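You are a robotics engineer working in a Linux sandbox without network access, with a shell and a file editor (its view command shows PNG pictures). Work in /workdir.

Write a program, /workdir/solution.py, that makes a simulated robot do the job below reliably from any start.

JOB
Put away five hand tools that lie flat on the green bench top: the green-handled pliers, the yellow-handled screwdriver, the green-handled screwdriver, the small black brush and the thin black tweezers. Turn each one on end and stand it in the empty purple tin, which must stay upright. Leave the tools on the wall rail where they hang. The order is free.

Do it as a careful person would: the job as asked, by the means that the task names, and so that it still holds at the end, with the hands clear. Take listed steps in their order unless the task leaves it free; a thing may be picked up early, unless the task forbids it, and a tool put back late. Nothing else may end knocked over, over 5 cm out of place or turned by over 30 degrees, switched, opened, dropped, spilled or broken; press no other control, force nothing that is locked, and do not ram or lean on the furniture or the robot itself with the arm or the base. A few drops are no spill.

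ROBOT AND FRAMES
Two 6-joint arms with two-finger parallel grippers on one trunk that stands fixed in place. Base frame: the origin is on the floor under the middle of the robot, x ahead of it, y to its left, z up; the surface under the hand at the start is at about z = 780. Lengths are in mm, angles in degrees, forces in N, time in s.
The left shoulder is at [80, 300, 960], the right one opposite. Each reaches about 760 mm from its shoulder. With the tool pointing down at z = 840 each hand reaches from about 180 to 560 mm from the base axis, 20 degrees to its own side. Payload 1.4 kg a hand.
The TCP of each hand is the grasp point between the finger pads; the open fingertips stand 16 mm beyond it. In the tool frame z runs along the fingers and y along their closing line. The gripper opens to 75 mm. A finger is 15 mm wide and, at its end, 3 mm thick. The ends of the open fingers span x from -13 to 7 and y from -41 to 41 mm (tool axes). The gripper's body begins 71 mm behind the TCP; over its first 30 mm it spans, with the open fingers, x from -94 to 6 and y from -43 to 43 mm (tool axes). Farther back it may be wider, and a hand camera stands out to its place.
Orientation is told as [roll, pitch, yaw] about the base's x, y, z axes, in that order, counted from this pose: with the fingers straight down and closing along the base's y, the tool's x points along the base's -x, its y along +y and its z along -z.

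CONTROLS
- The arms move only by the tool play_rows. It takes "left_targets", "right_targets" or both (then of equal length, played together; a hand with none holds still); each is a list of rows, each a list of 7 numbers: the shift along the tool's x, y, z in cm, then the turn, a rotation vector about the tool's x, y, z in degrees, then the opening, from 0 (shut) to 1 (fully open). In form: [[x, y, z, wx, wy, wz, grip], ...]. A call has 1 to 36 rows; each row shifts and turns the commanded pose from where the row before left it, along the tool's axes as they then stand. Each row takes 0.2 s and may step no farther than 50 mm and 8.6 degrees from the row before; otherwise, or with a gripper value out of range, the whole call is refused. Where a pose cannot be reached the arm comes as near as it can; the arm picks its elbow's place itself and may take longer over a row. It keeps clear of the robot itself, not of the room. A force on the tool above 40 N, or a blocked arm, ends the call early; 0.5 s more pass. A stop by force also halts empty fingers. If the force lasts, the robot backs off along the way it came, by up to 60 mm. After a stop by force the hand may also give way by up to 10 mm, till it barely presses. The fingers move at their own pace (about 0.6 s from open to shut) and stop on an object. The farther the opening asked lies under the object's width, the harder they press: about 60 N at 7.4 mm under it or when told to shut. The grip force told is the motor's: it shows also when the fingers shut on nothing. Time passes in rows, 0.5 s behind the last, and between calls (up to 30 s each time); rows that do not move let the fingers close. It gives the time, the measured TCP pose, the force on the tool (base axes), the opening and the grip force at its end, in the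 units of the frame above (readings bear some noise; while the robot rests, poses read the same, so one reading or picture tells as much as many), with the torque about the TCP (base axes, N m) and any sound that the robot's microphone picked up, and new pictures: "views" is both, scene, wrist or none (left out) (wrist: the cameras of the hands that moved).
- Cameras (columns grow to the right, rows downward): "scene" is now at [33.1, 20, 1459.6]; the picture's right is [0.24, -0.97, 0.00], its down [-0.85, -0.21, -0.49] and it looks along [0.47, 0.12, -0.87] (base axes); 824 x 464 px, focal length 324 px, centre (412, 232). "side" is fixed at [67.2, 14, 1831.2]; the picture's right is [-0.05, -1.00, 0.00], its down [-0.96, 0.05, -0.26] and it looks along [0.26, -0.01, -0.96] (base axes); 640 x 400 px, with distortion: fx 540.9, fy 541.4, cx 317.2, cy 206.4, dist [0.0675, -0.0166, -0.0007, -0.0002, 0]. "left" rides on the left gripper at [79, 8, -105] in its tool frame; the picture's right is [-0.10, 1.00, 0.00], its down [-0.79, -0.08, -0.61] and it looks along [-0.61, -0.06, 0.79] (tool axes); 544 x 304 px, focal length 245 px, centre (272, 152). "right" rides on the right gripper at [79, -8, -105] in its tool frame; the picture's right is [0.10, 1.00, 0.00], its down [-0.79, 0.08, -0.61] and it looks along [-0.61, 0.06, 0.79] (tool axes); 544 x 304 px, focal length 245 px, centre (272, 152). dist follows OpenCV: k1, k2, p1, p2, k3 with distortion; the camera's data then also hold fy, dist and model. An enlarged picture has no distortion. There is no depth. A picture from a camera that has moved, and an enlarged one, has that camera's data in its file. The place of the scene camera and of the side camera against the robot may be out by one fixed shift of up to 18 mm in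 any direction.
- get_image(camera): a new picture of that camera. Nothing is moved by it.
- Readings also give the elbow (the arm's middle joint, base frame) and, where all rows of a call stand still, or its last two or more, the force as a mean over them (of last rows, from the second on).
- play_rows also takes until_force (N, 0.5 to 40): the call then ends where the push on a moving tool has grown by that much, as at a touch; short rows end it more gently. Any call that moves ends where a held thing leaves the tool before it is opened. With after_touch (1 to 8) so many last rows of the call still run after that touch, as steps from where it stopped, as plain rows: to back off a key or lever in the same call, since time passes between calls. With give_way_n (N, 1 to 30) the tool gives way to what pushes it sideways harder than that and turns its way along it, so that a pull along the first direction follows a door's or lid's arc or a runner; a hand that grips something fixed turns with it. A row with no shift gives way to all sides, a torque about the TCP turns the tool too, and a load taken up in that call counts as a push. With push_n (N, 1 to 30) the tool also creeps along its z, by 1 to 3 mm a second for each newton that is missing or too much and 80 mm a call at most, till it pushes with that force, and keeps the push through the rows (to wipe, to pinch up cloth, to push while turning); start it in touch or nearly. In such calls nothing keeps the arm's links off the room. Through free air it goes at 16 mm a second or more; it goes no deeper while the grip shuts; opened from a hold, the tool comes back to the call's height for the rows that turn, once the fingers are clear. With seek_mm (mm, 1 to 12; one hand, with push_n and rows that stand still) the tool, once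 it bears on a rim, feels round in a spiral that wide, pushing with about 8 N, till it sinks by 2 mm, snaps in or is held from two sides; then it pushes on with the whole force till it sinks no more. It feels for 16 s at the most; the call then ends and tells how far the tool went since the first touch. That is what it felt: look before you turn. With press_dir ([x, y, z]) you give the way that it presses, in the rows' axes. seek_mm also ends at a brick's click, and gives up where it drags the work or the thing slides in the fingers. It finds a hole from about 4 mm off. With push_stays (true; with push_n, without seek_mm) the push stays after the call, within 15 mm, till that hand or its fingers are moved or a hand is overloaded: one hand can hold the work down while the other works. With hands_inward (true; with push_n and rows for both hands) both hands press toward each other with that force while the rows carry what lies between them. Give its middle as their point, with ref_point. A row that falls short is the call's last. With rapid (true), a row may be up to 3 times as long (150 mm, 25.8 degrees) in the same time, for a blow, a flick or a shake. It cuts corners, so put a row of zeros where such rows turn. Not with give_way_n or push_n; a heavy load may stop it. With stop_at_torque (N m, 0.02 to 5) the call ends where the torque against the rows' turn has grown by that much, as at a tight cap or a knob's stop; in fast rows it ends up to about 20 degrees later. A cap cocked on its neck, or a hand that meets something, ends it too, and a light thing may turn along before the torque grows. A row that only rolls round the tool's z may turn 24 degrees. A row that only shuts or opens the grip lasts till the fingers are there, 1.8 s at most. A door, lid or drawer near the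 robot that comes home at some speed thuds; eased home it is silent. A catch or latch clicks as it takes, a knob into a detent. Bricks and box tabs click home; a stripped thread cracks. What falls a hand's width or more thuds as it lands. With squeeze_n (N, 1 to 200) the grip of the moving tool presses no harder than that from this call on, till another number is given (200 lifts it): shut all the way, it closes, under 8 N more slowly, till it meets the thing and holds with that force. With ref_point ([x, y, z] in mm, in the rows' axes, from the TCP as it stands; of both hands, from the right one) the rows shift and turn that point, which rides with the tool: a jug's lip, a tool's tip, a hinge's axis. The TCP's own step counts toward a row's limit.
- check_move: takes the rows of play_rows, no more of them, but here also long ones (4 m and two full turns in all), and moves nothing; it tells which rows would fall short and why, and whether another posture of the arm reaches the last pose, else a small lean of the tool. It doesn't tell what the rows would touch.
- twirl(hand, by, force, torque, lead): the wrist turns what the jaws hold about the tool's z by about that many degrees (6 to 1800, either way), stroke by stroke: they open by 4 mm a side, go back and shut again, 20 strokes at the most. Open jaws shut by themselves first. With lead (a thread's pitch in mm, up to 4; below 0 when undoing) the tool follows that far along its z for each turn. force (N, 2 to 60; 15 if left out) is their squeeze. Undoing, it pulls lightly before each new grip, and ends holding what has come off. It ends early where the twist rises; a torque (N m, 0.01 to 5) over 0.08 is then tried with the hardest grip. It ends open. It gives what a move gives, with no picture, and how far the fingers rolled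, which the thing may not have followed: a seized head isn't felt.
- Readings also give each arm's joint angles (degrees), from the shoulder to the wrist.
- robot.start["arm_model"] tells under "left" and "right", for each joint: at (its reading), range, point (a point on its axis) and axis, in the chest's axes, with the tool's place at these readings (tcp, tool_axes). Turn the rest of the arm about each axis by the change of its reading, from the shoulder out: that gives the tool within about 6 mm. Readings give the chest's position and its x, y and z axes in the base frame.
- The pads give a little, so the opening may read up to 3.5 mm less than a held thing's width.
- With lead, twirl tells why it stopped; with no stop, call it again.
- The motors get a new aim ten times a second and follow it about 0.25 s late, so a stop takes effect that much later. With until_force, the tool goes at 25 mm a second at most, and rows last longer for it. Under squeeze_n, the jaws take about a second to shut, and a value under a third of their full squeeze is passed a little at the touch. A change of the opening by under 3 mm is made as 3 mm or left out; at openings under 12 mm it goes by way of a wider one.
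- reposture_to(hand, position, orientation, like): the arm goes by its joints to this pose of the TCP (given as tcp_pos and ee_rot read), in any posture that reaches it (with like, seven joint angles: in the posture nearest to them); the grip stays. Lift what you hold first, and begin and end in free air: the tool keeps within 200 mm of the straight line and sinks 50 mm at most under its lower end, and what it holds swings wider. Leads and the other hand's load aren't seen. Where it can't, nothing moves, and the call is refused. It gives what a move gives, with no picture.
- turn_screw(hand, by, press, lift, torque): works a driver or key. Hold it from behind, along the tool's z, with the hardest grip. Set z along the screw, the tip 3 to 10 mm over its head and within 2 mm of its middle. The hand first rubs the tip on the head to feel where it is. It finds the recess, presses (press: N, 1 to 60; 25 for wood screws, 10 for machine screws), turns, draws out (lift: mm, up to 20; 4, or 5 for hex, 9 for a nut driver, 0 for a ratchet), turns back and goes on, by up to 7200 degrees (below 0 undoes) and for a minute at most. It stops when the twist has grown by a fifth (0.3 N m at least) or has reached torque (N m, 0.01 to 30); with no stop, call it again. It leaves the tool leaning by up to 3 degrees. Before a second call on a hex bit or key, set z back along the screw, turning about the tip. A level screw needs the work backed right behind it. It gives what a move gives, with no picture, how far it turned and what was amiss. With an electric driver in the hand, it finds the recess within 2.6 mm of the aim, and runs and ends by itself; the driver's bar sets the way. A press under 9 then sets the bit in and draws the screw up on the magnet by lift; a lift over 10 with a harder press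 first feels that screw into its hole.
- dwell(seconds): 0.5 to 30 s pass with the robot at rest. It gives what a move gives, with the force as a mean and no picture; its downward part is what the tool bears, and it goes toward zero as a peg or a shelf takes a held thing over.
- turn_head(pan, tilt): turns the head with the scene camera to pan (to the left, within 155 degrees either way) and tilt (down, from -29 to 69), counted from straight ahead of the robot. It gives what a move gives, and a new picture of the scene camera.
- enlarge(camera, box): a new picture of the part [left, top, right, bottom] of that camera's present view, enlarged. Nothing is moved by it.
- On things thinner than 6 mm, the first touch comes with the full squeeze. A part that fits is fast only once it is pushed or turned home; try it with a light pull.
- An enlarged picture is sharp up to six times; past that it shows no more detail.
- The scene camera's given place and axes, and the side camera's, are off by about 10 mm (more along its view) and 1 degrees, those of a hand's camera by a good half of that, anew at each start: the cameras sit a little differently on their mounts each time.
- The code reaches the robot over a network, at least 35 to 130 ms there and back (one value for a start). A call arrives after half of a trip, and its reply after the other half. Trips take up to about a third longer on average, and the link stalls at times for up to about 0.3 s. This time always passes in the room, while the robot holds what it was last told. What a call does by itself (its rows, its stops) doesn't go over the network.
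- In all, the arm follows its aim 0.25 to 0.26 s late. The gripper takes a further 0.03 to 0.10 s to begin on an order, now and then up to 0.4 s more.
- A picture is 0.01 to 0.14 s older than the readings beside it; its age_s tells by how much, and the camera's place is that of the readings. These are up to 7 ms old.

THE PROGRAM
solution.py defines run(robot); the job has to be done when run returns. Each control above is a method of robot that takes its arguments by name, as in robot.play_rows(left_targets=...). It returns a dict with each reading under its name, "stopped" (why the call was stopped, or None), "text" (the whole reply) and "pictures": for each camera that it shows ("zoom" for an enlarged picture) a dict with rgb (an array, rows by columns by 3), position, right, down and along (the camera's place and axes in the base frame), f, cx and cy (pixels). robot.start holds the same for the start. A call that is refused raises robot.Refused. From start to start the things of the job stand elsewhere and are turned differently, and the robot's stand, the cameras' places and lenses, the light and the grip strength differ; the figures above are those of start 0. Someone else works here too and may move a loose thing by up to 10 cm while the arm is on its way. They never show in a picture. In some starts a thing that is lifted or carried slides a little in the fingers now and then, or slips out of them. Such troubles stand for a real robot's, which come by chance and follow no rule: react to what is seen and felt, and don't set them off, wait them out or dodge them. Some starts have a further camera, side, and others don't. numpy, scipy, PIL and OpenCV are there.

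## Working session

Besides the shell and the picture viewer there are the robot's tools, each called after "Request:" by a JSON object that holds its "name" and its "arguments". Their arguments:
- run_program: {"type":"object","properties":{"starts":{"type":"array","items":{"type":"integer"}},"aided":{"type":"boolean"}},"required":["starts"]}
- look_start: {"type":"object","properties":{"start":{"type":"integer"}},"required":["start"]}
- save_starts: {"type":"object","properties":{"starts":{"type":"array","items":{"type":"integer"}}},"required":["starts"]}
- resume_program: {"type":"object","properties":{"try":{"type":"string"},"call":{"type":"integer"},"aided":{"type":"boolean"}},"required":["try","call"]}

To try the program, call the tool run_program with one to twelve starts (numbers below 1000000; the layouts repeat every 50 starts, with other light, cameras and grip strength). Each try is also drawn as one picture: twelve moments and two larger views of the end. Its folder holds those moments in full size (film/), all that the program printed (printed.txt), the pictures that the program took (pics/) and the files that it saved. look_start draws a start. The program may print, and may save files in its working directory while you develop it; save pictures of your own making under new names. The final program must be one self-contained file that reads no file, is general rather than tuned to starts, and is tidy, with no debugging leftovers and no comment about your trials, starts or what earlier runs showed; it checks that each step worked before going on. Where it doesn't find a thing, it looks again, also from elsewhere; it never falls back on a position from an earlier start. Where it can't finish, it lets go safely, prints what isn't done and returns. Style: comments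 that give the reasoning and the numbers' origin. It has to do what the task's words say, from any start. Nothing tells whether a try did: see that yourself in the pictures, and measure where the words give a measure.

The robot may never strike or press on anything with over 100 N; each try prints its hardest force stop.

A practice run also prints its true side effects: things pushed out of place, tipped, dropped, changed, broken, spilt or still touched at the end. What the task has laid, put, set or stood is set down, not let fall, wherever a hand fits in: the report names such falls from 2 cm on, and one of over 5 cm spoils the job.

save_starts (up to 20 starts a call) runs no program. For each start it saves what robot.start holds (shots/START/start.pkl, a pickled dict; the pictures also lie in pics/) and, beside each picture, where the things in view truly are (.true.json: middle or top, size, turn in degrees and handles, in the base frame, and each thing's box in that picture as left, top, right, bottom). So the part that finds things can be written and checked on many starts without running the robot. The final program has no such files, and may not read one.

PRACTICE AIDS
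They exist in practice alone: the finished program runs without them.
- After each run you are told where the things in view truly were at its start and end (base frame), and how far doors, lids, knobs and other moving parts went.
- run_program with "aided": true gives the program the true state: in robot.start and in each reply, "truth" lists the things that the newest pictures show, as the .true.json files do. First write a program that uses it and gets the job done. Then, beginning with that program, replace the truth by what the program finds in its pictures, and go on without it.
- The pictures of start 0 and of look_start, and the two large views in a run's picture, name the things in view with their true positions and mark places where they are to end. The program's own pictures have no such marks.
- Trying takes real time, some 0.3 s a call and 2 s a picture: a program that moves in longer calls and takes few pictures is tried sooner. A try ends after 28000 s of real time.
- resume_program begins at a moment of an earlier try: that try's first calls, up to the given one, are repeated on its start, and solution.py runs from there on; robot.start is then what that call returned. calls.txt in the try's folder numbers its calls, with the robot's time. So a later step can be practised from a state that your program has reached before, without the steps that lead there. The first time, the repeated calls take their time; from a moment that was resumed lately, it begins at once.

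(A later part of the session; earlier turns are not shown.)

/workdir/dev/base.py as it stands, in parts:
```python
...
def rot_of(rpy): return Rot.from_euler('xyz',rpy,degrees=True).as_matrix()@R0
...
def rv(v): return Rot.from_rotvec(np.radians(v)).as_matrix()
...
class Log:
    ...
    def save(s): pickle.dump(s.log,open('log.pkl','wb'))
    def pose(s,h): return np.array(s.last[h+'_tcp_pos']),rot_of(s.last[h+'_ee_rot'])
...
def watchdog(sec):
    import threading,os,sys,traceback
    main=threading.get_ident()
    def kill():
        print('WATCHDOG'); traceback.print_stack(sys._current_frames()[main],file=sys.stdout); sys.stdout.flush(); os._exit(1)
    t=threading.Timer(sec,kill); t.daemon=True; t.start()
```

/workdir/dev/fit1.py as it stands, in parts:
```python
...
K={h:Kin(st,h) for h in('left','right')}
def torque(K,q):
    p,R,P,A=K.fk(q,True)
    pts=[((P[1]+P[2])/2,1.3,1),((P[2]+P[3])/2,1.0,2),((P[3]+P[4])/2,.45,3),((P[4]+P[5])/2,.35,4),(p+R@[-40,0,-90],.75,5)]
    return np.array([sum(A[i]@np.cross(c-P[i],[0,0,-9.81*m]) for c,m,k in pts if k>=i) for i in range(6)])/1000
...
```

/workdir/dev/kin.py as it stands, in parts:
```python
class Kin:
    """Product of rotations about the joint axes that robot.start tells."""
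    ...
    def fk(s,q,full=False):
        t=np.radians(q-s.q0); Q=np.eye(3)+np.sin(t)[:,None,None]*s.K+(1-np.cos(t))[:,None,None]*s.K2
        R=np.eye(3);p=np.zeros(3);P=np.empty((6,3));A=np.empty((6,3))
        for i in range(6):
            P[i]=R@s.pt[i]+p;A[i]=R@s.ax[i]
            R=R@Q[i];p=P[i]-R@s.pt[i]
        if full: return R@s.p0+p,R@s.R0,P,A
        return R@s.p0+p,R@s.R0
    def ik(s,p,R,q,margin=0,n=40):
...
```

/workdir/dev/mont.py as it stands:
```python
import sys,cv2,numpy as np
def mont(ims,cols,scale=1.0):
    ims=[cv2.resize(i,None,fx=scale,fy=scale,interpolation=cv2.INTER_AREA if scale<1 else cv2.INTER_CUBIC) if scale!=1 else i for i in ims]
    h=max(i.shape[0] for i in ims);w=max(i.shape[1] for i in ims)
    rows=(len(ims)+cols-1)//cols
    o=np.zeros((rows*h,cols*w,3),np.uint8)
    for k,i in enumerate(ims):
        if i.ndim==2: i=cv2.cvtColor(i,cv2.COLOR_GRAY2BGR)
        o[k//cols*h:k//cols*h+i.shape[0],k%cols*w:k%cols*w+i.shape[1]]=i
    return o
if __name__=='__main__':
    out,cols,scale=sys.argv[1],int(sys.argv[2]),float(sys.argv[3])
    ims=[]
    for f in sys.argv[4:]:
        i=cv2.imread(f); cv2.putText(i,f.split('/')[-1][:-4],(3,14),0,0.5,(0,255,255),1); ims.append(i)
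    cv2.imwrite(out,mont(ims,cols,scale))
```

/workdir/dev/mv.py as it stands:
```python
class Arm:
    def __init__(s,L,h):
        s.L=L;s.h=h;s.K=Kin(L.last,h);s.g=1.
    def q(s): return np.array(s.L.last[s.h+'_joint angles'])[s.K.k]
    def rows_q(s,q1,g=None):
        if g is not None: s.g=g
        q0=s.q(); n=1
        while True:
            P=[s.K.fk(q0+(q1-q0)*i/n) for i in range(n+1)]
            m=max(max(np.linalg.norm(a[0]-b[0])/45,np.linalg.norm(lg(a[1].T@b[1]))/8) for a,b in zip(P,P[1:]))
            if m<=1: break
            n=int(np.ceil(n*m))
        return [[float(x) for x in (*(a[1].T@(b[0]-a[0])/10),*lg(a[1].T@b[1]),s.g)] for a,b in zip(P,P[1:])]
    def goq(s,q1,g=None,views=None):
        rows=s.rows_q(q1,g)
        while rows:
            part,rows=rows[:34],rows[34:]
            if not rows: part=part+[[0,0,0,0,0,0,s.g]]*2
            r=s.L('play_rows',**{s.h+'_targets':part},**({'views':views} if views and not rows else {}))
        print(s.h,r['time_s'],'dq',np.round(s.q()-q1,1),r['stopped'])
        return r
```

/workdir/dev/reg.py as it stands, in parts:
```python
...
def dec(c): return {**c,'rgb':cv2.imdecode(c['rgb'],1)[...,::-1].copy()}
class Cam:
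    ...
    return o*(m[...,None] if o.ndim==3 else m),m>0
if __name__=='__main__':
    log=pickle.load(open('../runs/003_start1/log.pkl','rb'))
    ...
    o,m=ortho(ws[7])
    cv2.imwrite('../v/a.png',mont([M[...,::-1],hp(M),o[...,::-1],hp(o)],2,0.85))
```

```bash
cd /workdir
cd dev; cat > e3.py <<'E'
def run(robot):
    watchdog(600)
    L=Log(robot); A={h:Arm(L,h) for h in('left','right')}
    park=np.array([-50,5,75,70,90,0.])
    for h in A:
        a=A[h]; p,R=L.pose(h); a.goq(a.K.ik(p+[0,0,100],R,a.q())); a.goq(park)
    r=L('turn_head',pan=0,tilt=58)
    c=r['pictures']['scene']
    def px(P):
        d=np.array(P)-c['position']; return np.array([c['cx']+c['f']*(d@c['right'])/(d@c['along']),c['cy']+c['f']*(d@c['down'])/(d@c['along'])])
    def zoom(P,w):
        u=px(P); L('enlarge',camera='scene',box=[int(u[0]-w),int(u[1]-w*.56),int(u[0]+w),int(u[1]+w*.56)])
    T={}
    for t in r['truth']:
        if t['name'] in('flat pliers','anti-static brush','tweezers','cross-head screwdriver'): zoom(t['centre'],68); T[t['name']]=np.array(t['centre'])
    a=A['right']; home=np.array([10,15,75,70,90,0.]); a.goq(home)
    def solve(a,p,Rs):
        for R in Rs:
            for seed in([40,15,90,20,90,0],[30,15,100,20,40,60],[30,15,100,20,40,-60],[30,15,100,20,140,60],[30,15,100,20,140,-60]):
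                q=a.K.ik(np.array(p,float),R,seed,3)
                if q is not None: return q
    p=np.array([400,20,1080.]); mid=p+[0,-90,0]; v=c['position']-mid; v/=np.linalg.norm(v)
    z=np.array([0,1.,0]); z-=v*(z@v); z/=np.linalg.norm(z)
    for Rs in([np.c_[np.cross(s*v,z),s*v,z] for s in(1,-1)],[np.c_[s*v,np.cross(z,s*v),z] for s in(1,-1)]):
        q=solve(a,p,Rs); print(q)
        if q is None: continue
        for g in(1,0):
            a.goq(q,g=g); L('dwell',seconds=0.5); zoom(mid,170)
            if g==0: zoom(p+[0,-25,0],70)
    a.goq(home,g=1)
    def look(a,P):
        R=rv([0,0,np.degrees(np.arctan2(P[1]-a.K.pt[0,1],P[0]-60))])@rot_of([0,12,0])
        q=a.K.ik(P+[0,0,290]-R@[79,0,-105]+R@[30,0,0],R,a.q(),1)
        print(q)
        if q is None: return
        a.goq(q,views='wrist'); cc=L.last['pictures'][a.h]; d=P-cc['position']
        u=np.array([cc['cx']+cc['f']*(d@cc['right'])/(d@cc['along']),cc['cy']+cc['f']*(d@cc['down'])/(d@cc['along'])])
        u=np.clip(u,[100,56],[444,248]); L('enlarge',camera=a.h,box=[int(u[0]-100),int(u[1]-56),int(u[0]+100),int(u[1]+56)])
    look(a,T['flat pliers']+[-12,0,0]); look(a,T['anti-static brush']); look(a,T['cross-head screwdriver']); a.goq(park)
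    a=A['left']; a.goq(home); look(a,T['tweezers'])
    L.save()
E
sed -i 's/    while True:/    for _ in range(8):/' mv.py; sed -i 's/        while True:/        for _ in range(8):/' mv.py; grep -n "while" mv.py kin.py base.py e3.py; cat base.py kin.py mv.py e3.py > ../solution.py
```

```text
mv.py:16:        while rows:
```

Request:
{"name": "run_program", "arguments": {"starts": [0], "aided": true}}

```text
start 0: the program ran to its end; ended at 36 s after 28 calls; force stops 0; side effects: none; picture: runs/004_start0/film.png
truly, at the start (base frame, mm): flat pliers middle [392.0, -237.0, 785.0], turned -180.0 degrees; tool tin middle [441.0, -70.0, 837.0], turned -137.0 degrees; anti-static brush middle [295.0, -48.0, 786.0], turned 94.0 degrees; cross-head screwdriver middle [350.0, -74.0, 789.0], turned -180.0 degrees; cross-head screwdriver middle [330.0, -254.0, 789.0], turned -180.0 degrees; tweezers middle [537.0, 221.0, 784.0], turned -45.0 degrees; supply board middle [330.0, 300.0, 789.0], turned -100.0 degrees; splicer battery middle [480.0, 350.0, 826.0], turned -90.0 degrees; flat pliers moving half middle [363.0, -248.0, 785.0], turned to 0.0 degrees (shut 0.0, open 25.0); hot air hose middle [472.0, -360.0, 795.0]; foam swab middle [414.0, 198.0, 784.0], turned -80.0 degrees; label tape middle [530.0, -320.0, 789.0], turned 180.0 degrees; tweezers sprung leg middle [541.0, 225.0, 784.0], turned to -0.0 degrees (shut 0.0, open 4.0); hot air wand middle [585.0, -202.0, 834.0], turned 20.0 degrees; cooling fan module middle [380.0, 475.0, 794.0], turned -150.0 degrees; cooling fan rotor middle [390.0, 480.0, 796.0], turned to -0.0 degrees (shut 0.0, open 360.0)
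truly, at the end (base frame, mm): flat pliers middle [392.0, -237.0, 785.0], turned -180.0 degrees; tool tin middle [441.0, -70.0, 837.0], turned -137.0 degrees; anti-static brush middle [295.0, -48.0, 786.0], turned 94.0 degrees; cross-head screwdriver middle [350.0, -74.0, 789.0], turned -180.0 degrees; cross-head screwdriver middle [330.0, -254.0, 789.0], turned -180.0 degrees; tweezers middle [537.0, 221.0, 784.0], turned -45.0 degrees; splicer battery middle [480.0, 350.0, 826.0], turned -90.0 degrees; foam swab middle [414.0, 198.0, 784.0], turned -80.0 degrees; supply board middle [330.0, 300.0, 789.0], turned -100.0 degrees; tweezers sprung leg middle [541.0, 225.0, 784.0], turned to -0.0 degrees (shut 0.0, open 4.0); spare driver chuck middle [261.0, -545.0, 808.0], turned to -0.0 degrees (shut 0.0, open 360.0); spare driver trigger middle [335.0, -596.0, 808.0], slid to -0.0 (shut 0.0, open 6.0); spare cordless driver middle [348.0, -606.0, 808.0], turned 177.0 degrees; stepper motor middle [543.0, 138.0, 794.0], turned -160.0 degrees; spare driver direction slider middle [395.0, -521.0, 808.0], slid to 0.0 (shut 0.0, open 14.0); suspect fuse middle [271.0, 135.0, 785.0], turned -70.0 degrees
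truly, parts that move: flat pliers moving half turns from 0 (shut) to 25 (open) degrees: 0 at the start, 0 to 0 on the way, 0 at the end; tweezers sprung leg turns from 0 (shut) to 4 (open) degrees: -0 at the start, -0 to -0 on the way, -0 at the end; cooling fan rotor turns from 0 (shut) to 360 (open) degrees: -0 at the start, -0 to -0 on the way, -0 at the end; spare driver direction slider slides from 0 (shut) to 14 (open) mm: 0 at the start, 0 to 0 on the way, 0 at the end; hot air station heat dial turns from 0 (shut) to 120 (open) degrees: 0 at the start, 0 to 0 on the way, 0 at the end; hot air station air dial turns from 0 (shut) to 90 (open) degrees: 0 at the start, 0 to 0 on the way, 0 at the end; spare driver chuck turns from 0 (shut) to 360 (open) degrees: -0 at the start, -0 to -0 on the way, -0 at the end; microscope power key slides from 0 (shut) to 3 (open) mm: -0 at the start, -0 to -0 on the way, -0 at the end
left 1.6 dq [ 0.1  0.5  0.7 -0.3  0.  -0. ] None
left 4.2 dq [-0.5  0.3 -0.5  0.5 -0.4 -0.1] None
right 5.7 dq [-0.   0.5  0.3  0.   0.  -0. ] None
right 8.3 dq [-0.5 -0.1  0.1  0.2 -0.7 -0.3] None
right 12.7 dq [-0.1 -0.1 -0.6 -0.1  0.3  0.2] None
[ 23.46403976  12.3686406  109.16903578 -20.11857795  29.15013852
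  36.63519101]
right 16.0 dq [-0.2  1.  -0.5  1.2  0.2 -0.8] None
right 18.3 dq [ 0.  -0.1  0.3 -0.4  0.   0.1] None
[ 28.59093269   1.1016678  121.93897466 -23.16062159  34.18738555
 -51.55912581]
right 22.9 dq [ 0.  -0.1 -0.1  0.1 -0.6  0.2] None
right 25.2 dq [ 0.  -0.2  0.1  0.1 -0.2 -0. ] None
right 30.8 dq [ 0.2 -1.3  1.2 -0.7 -0.6 -0.1] None
None
None
None
right 33.6 dq [ 0.2  0.5 -0.4  0.4  0.7  0.2] None
left 36.3 dq [ 0.2 -0.7  0.  -0.3 -0.1 -0.1] None
None
```

```bash
cd /workdir/dev; cat > g1.py <<'E'
exec(open('reg.py').read().split("if __name__")[0])
log=pickle.load(open('../runs/004_start0/log.pkl','rb'))
def plane(c,o,u,v,ur,vr,s,grid=10):
    M=np.c_[u/s,v/s,o+u*ur[0]+v*vr[0]-c.p]; H=c.K@c.R.T@M
    W,Hh=int((ur[1]-ur[0])*s),int((vr[1]-vr[0])*s)
    im=cv2.warpPerspective(c.rgb,H,(W,Hh),flags=cv2.INTER_CUBIC|cv2.WARP_INVERSE_MAP)[...,::-1].copy()
    im=(255*(im/255.)**0.7).astype(np.uint8); ov=im.copy()
    for a in range(ur[0],ur[1],grid):
        cv2.line(ov,(int((a-ur[0])*s),0),(int((a-ur[0])*s),Hh),(255,255,0),1); cv2.putText(im,str(a),(int((a-ur[0])*s)+1,10),0,0.35,(0,255,255),1)
    for a in range(vr[0],vr[1],grid):
        cv2.line(ov,(0,int((a-vr[0])*s)),(W,int((a-vr[0])*s)),(255,255,0),1); cv2.putText(im,str(a),(0,int((a-vr[0])*s)+10),0,0.35,(0,255,255),1)
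    return cv2.addWeighted(im,.75,ov,.25,0)
Z=[];last=None
for n,kw,r in log:
    if 'right_tcp_pos' in r: last=r
    if n=='enlarge': Z.append((Cam(dec(r['pictures']['zoom'])),last))
if __name__=='__main__':
    ims=[]
    for k,ax in((5,0),(6,0),(8,1),(9,1)):
        c,r=Z[k]; p=np.array(r['right_tcp_pos']);R=rot_of(r['right_ee_rot'])
        ims.append(plane(c,p,-R[:,2],R[:,ax],(-40,280),(-160,120) if ax==0 else (-140,140),2.2,20))
    cv2.imwrite('../v/a.png',mont(ims,2))
    ims=[];e=np.eye(3)
    for (c,r),(o,yaw) in zip(Z,[((380,-237,786),-90),((295,-48,786),94),((350,-74,789),-90),((330,-254,789),-90),((537,221,784),-45)]):
        u=rv([0,0,yaw])@e[0];ims.append(plane(c,np.array(o,float),u,np.cross(u,e[2]),(-110,110),(-50,50) if len(ims)==0 else (-30,40),5))
    cv2.imwrite('../v/b.png',np.vstack(ims))
E
python3 g1.py
```

```text
(no output)
```

View /workdir/v/a.png

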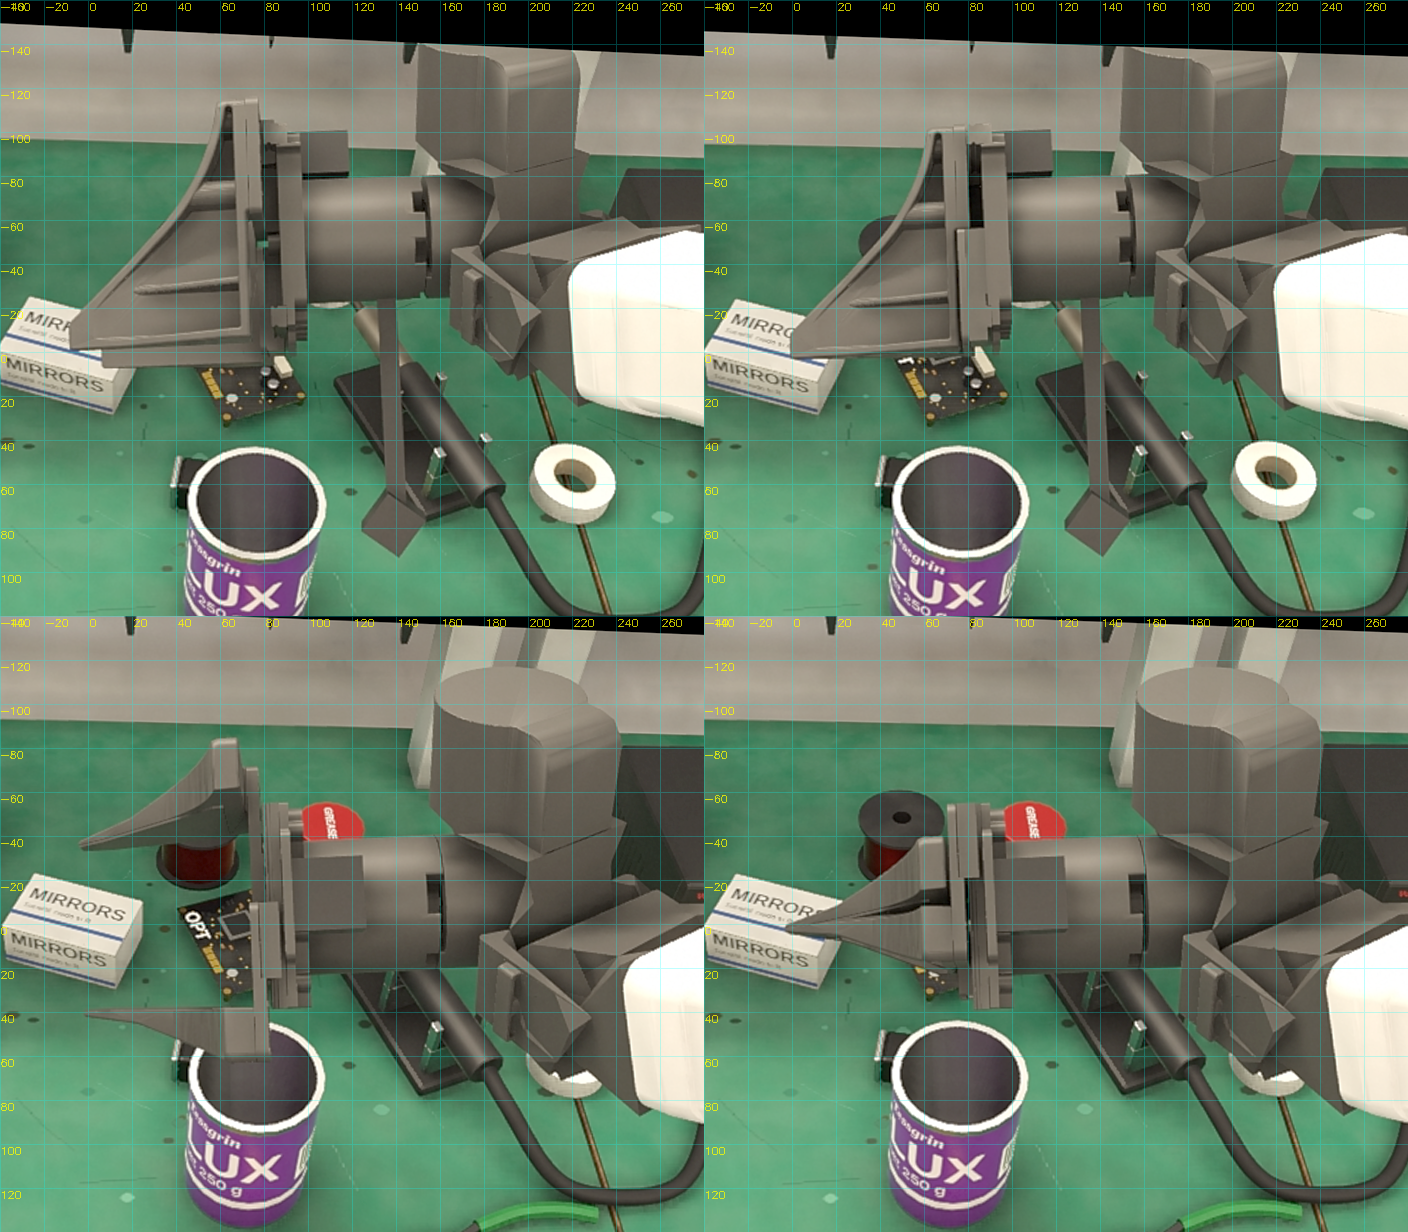

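View /workdir/v/b.png

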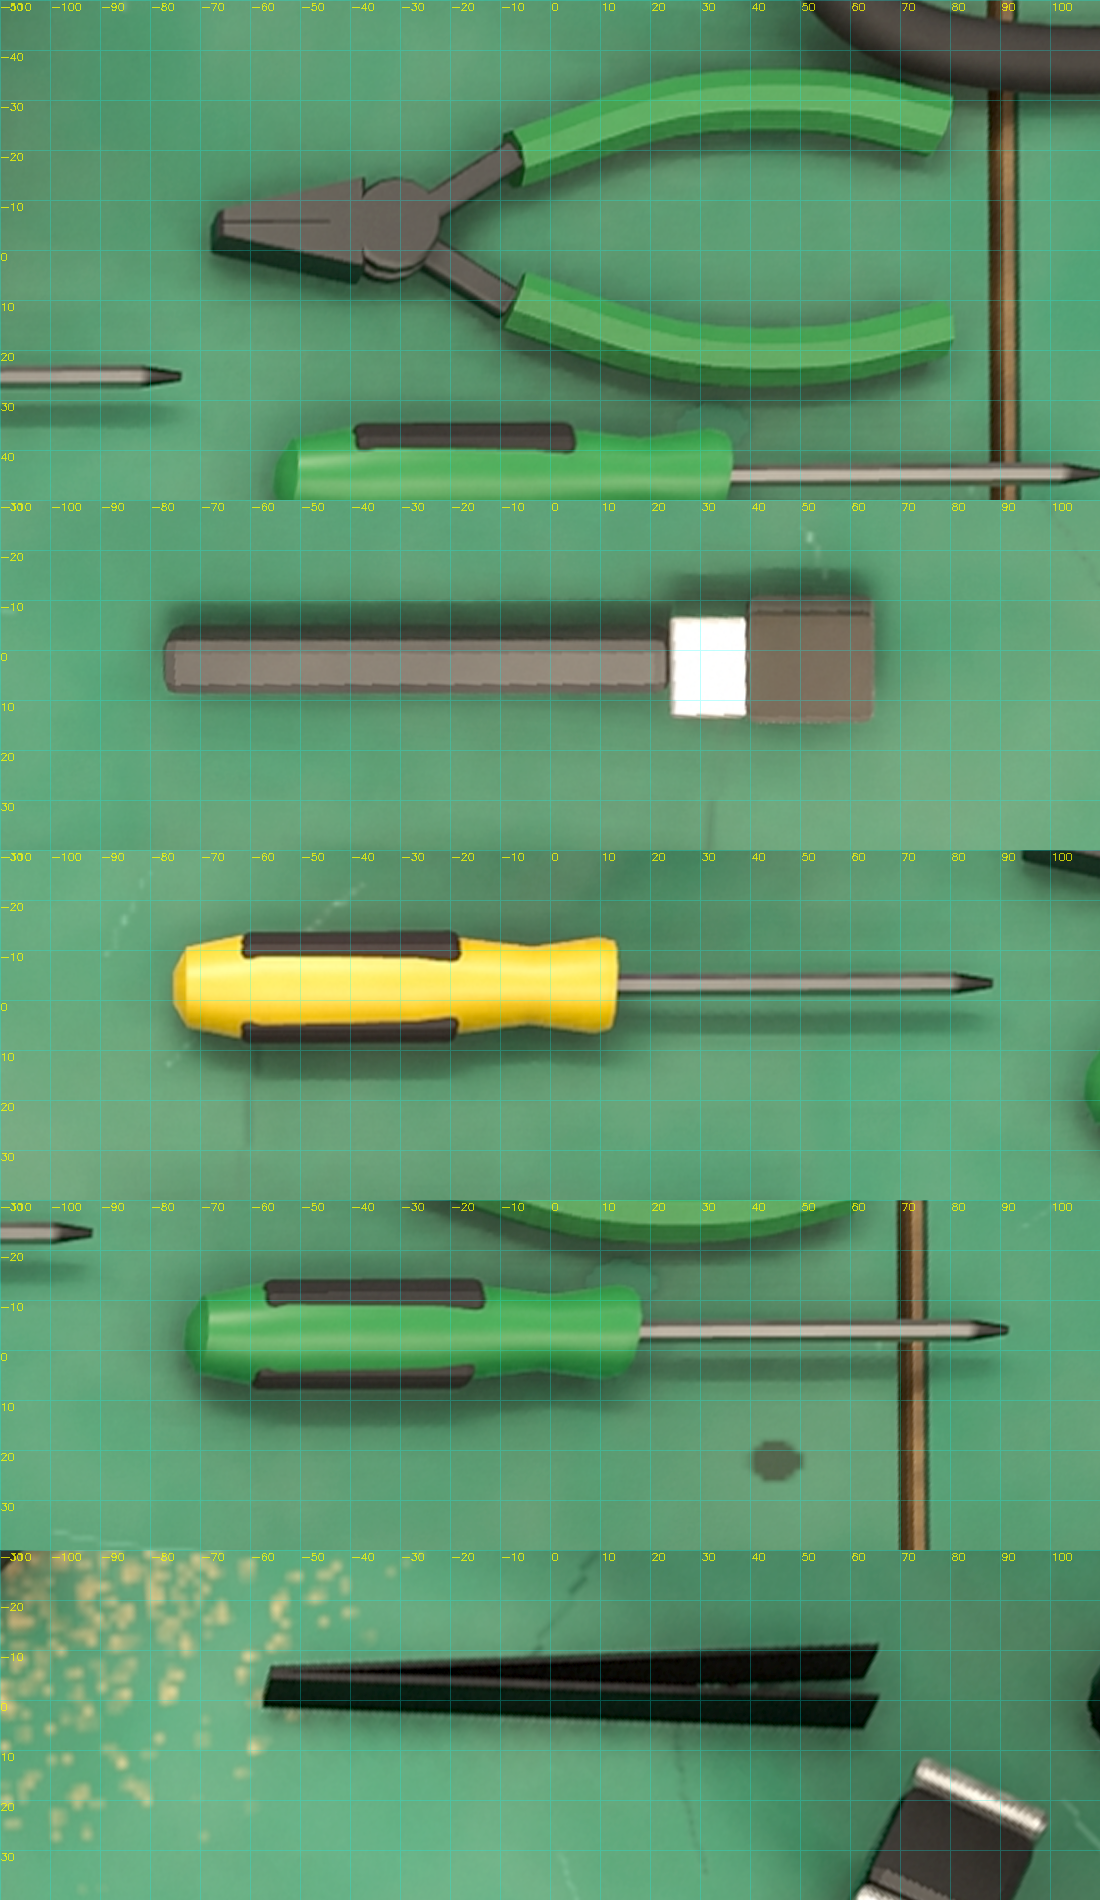

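```bash
cd /workdir
cd dev; cat > lag.py <<'E'
exec(open('base.py').read());exec(open('kin.py').read())
np.set_printoptions(suppress=True,linewidth=200,precision=2)
exec(open('fit1.py').read().split("K={h")[1].split("\n",1)[1].split("T=[")[0])
for run in('003_start1','004_start0'):
  log=pickle.load(open(f'../runs/{run}/log.pkl','rb')); st=log[0][2]
  for h in('left','right'):
    K=Kin(st,h); p=np.array([400,300 if h=='left' else -300,890.]); R=rot_of([0,0,0]); q=K.ik(p,R,K.q0)
    print('start lag',K.q0-q)
    X=[];Y=[]
    for n,kw,r in log:
        if n=='play_rows' and h+'_targets' in kw:
            qs=[q]
            for row in kw[h+'_targets']:
                p=p+R@np.array(row[:3])*10; R=R@rv(row[3:6]); 
            qm=np.array(r[h+'_joint angles'])[K.k]; q1=K.ik(p,R,qm)
            if q1 is None: print('none'); continue
            X.append((np.tanh((q1-q)/1.0),torque(K,qm)));Y.append(qm-q1); q=q1
    X=np.array(X);Y=np.array(Y)
    if len(Y)<10: continue
    for i in range(6):
        A=np.c_[X[:,0,i],X[:,1,i],np.ones(len(X))]; c=np.linalg.lstsq(A,Y[:,i],rcond=None)[0]; print(h,i,c,'res',np.std(Y[:,i]-A@c).round(2),'raw',np.std(Y[:,i]).round(2))
E
timeout 100 python3 lag.py
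cat > tips.py <<'E'
exec(open('reg2.py').read().split("if __name__")[0])
ims=[]
for s in range(6):
    d=pickle.load(open(f'../shots/{s}/start.pkl','rb'))
    for h in('left','right'):
        im=d['pictures'][h]['rgb'][95:150,190:360,::-1]; ims.append(cv2.resize(im,None,fx=3,fy=3,interpolation=cv2.INTER_NEAREST))
    print(s,d['pictures']['left']['f'],d['pictures']['right']['f'],d['left_grip_width'])
cv2.imwrite('../v/a.png',mont(ims,2))
E
python3 tips.py
```

```text
start lag [ 0.27 -0.35  1.6  -1.3   0.5  -0.26]
left 0 [-0.03  0.    0.5 ] res 0.22 raw 0.23
left 1 [-0.81  0.03 -1.2 ] res 0.36 raw 0.8
left 2 [-0.65  0.11  2.01] res 0.67 raw 0.91
left 3 [-0.31 -0.16 -1.51] res 0.45 raw 0.52
left 4 [-0.41  0.42  0.42] res 0.16 raw 0.47
left 5 [-0.28 -2.17 -0.13] res 0.29 raw 0.38
start lag [-0.29 -0.24  1.69 -1.69  0.39 -0.2 ]
right 0 [-0.02  0.    0.  ] res 0.22 raw 0.22
right 1 [-0.78 -0.11 -0.2 ] res 0.47 raw 0.99
right 2 [-1.04 -0.3   4.82] res 0.96 raw 1.4
right 3 [-0.59 -0.58 -1.67] res 0.73 raw 0.87
right 4 [-0.32  0.2   0.37] res 0.2 raw 0.39
right 5 [-0.09 10.19 -0.  ] res 0.27 raw 0.31
start lag [ 0.3  -0.27  1.55 -1.25 -0.35 -0.33]
start lag [ 0.09 -0.27  1.64 -1.87  0.38 -0.31]Traceback (most recent call last):
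  File "/workdir/dev/tips.py", line 1, in <module>
    exec(open('reg2.py').read().split("if __name__")[0])
    ~~~~^^^^^^^^^^^^^^^^^^^^^^^^^^^^^^^^^^^^^^^^^^^^^^^^
  File "<string>", line 1
    exec(open('reg.py').read().split("
                                     ^
SyntaxError: unterminated string literal (detected at line 1)
```

View /workdir/v/a.png

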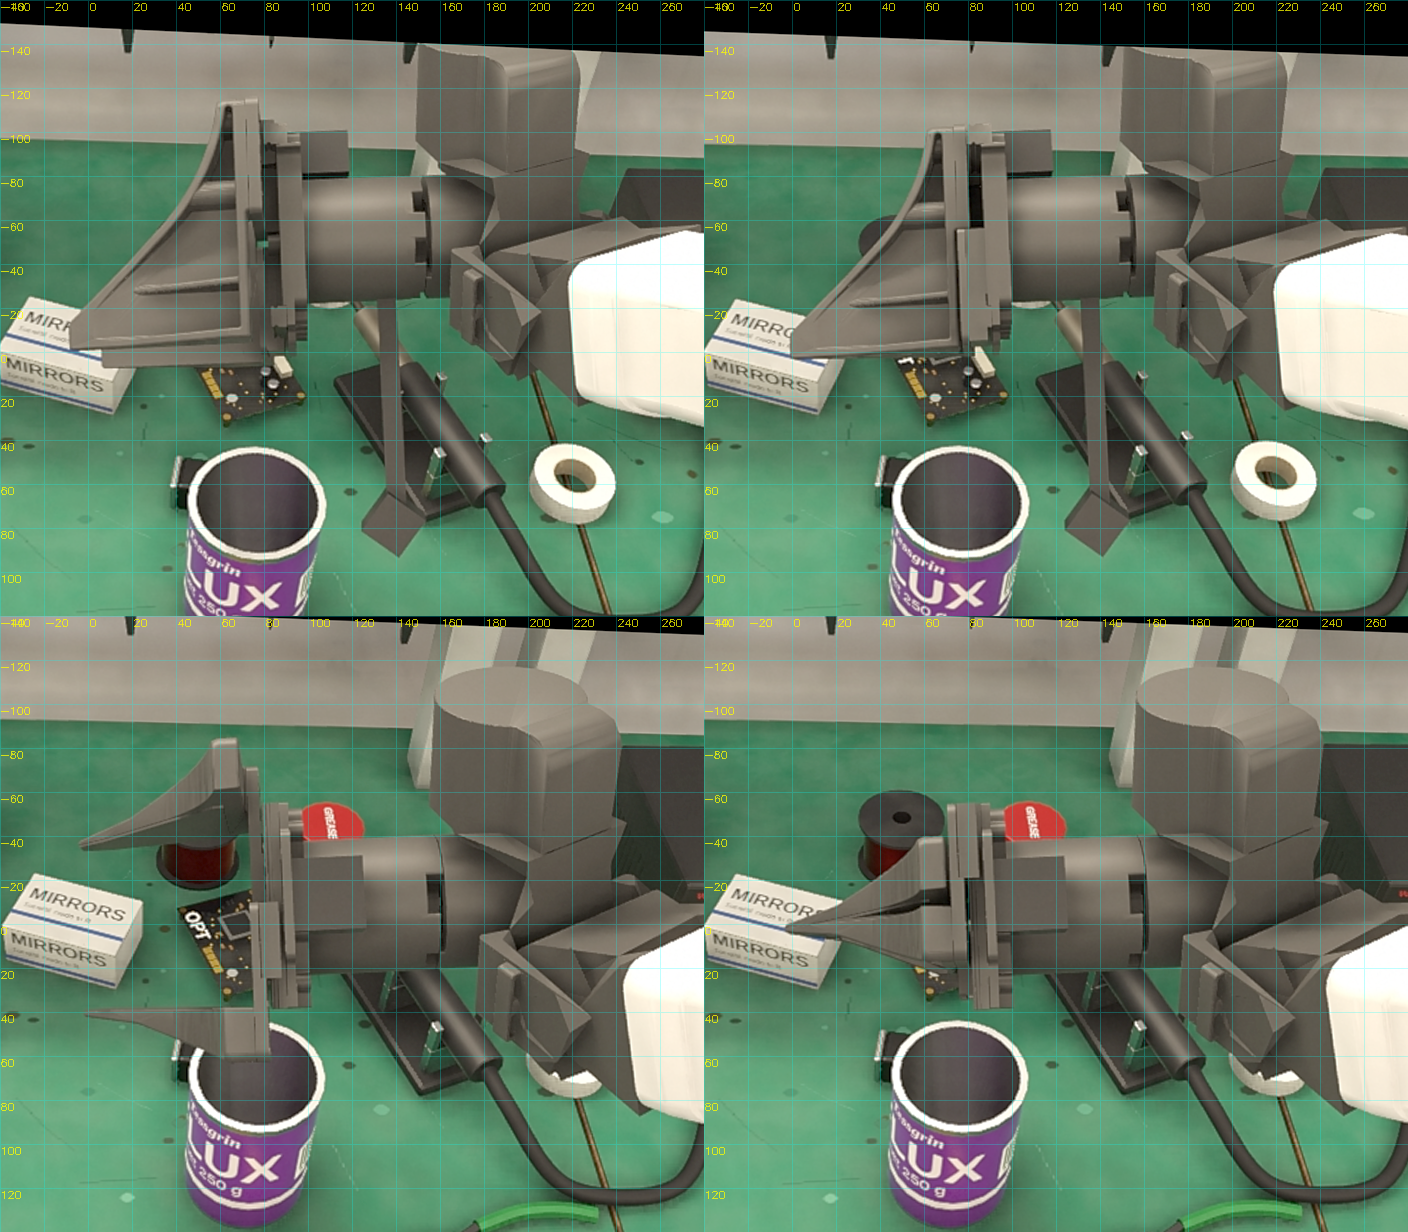

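```bash
cd /workdir/dev; sed -i '1s/.*/from reg import */' reg2.py tips.py; python3 tips.py
```

```text
0 245.0 245.0 75.0
1 245.0 245.0 75.0
2 245.0 245.0 75.0
3 245.0 245.0 75.0
4 245.0 245.0 75.0
5 245.0 245.0 75.1
```

View /workdir/v/a.png

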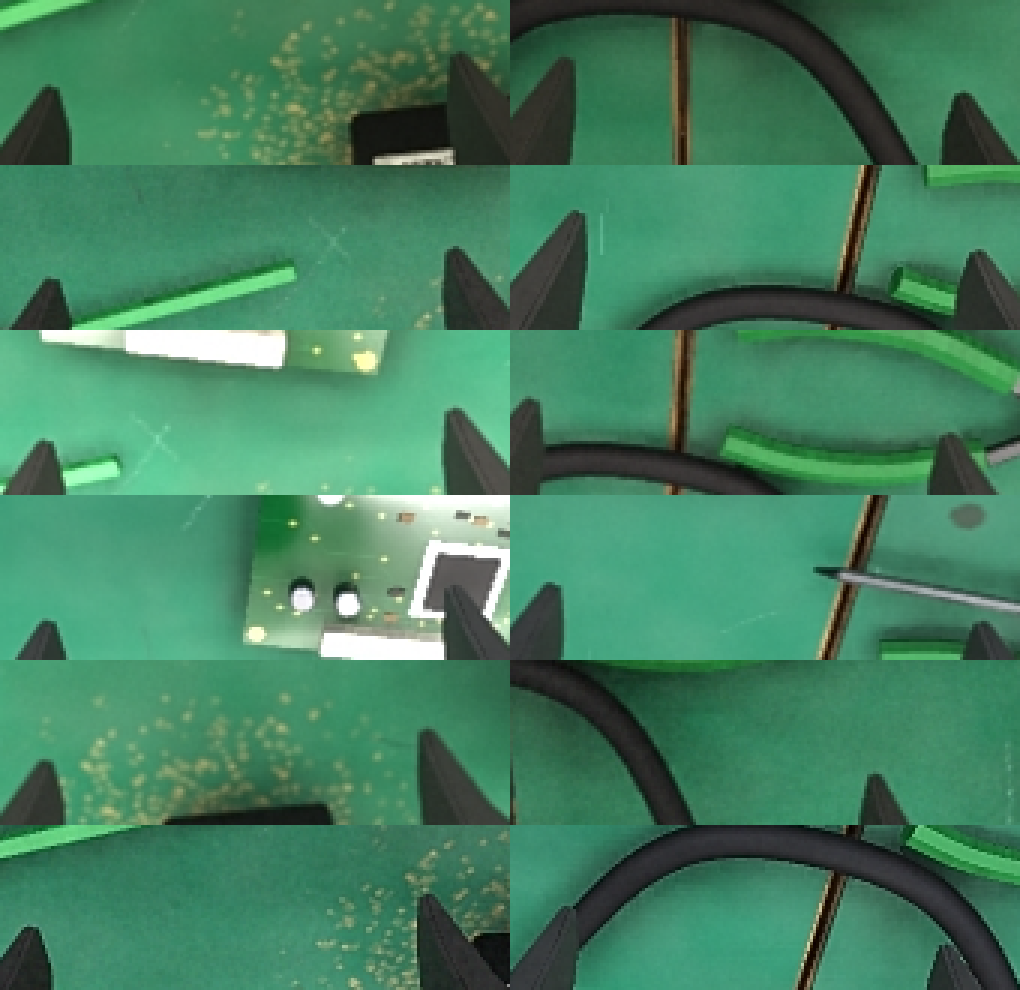

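```bash
cd /workdir
cd dev; cat > e4.py <<'E'
VIEWS=[[0,22,78,72,90,0],[12,38,54,74,72,95],[22,30,74,68,112,-100],[45,26,74,70,90,0],[60,30,76,46,140,-85],[32,22,88,30,70,95]]
def run(robot):
    watchdog(900)
    L=Log(robot); A={h:Arm(L,h) for h in('left','right')}
    park=np.array([-50,5,75,70,90,0.])
    for h in A:
        a=A[h]; p,R=L.pose(h); a.goq(a.K.ik(p+[0,0,90],R,a.q())); a.goq(park)
    r=L('turn_head',pan=0,tilt=58)
    c=r['pictures']['scene']
    def px(P):
        d=np.array(P)-c['position']; return np.stack([c['cx']+c['f']*(d@c['right'])/(d@c['along']),c['cy']+c['f']*(d@c['down'])/(d@c['along'])],-1)
    def zoom(x0,x1,y0,y1):
        u=px([[x,y,780] for x in(x0,x1) for y in(y0,y1)]); L('enlarge',camera='scene',box=[int(v) for v in (*u.min(0),*u.max(0))])
    for x in((170,460),(440,800)):
        for y in((-20,480),(-480,20)): zoom(*x,*y)
    zoom(230,800,-420,420)
    for h in A:
        a=A[h]
        for q in VIEWS: a.goq(np.array(q,float),views='wrist')
        if h=='left' and robot.start['head pan, tilt'][0]==14.2:
            a.goq(np.array(VIEWS[3],float)); R=rot_of([0,0,-20]); tgt=np.array([330,100,850.]); a.goq(a.K.ik(tgt,R,a.q()),views='wrist')
            def step(d,n=1,hold=0,**kw):
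                p0,R0_=L.pose(h); q0=a.q(); r=L('play_rows',left_targets=[[*map(float,R0_.T@d/10/n),0,0,0,a.g]]*n+[[0,0,0,0,0,0,a.g]]*hold,**kw)
                print(d,kw,'->',np.round(L.pose(h)[0]-p0,1),'z',L.pose(h)[0][2],np.round(a.q()-q0,1),r['left_force'],r['stopped'],r['time_s'])
            for d in([0,0,-10],[0,0,-10],[0,0,0],[3,0,0],[3,0,0],[3,0,0],[-3,0,0],[-3,0,0],[-3,0,0],[-3,0,0],[0,3,0],[0,3,0],[0,-3,0],[0,-3,0],[0,-3,0],[0,0,3],[0,0,3],[0,0,3],[0,0,3],[0,0,-3],[0,0,-3],[0,0,-3],[0,0,-3]): step(np.array(d,float))
            a.g=0.3; step(np.zeros(3),hold=3,views='wrist')
            for k in range(3): step(np.array([0,0,-25.]),5,until_force=3+2*k)
            step(np.zeros(3),hold=2,views='wrist')
            for k in range(4): step(np.array([0,0,-3.]))
            for k in range(7): step(np.array([0,0,4.]))
            a.g=1; step(np.array([0,0,150.]),5)
        a.goq(np.array([10,15,75,70,90,0.])); a.goq(park)
    L.save()
E
sed -i "s/^        print(s.h,r\['time_s'\].*/        if r['stopped']: print(s.h,r['time_s'],r['stopped'])/" mv.py
cat base.py kin.py mv.py e4.py > ../solution.py; python3 - <<'E'
exec(open('base.py').read());exec(open('kin.py').read());exec(open('e4.py').read())
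K=Kin(pickle.load(open('../shots/0/start.pkl','rb')),'left')
V=np.array([[-50,5,75,70,90,0]]+VIEWS+[[10,15,75,70,90,0.]],float)
for a,b in zip(V,V[1:]):
    p,R=K.fk(b); cam=p+R@[79,8,-105]; al=R@[-.61,0,.79]; up=R@[-.3,0,.95]
    print(b,p.round(),cam.round(),(cam+up*(780-cam[2])/up[2]).round(),min(min(p[2],(p+R@[95,0,-120])[2],(p+R@[-95,0,-50])[2]) for p,R in(K.fk(a+(b-a)*t) for t in np.linspace(0,1,20))).round())
import glob
print({(c,'dist' in p) for s in range(20) for c,p in pickle.load(open(f'../shots/{s}/start.pkl','rb'))['pictures'].items()})
E
```

```text
[ 0. 22. 78. 72. 90.  0.] [421. 300. 977.] [ 328.  308. 1070.] [466. 308. 780.] 977.0
[12. 38. 54. 74. 72. 95.] [ 516.  108. 1008.] [ 477.   72. 1129.] [552.  53. 780.] 977.0
[  22.   30.   74.   68.  112. -100.] [508. 230. 979.] [ 523.  258. 1106.] [560. 272. 780.] 959.0
[45. 26. 74. 70. 90.  0.] [333.  27. 969.] [ 271.  101. 1059.] [374.  -2. 780.] 966.0
[ 60.  30.  76.  46. 140. -85.] [ 430.  -29. 1047.] [ 375.    8. 1161.] [726. -41. 780.] 967.0
[32. 22. 88. 30. 70. 95.] [ 441.  -54. 1015.] [ 352.  -43. 1110.] [ 565. -198.  780.] 958.0
[10. 15. 75. 70. 90.  0.] [ 429.  235. 1034.] [ 322.  262. 1106.] [568. 219. 780.] 1010.0
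{('side', True), ('right', False), ('left', False), ('scene', False)}
```

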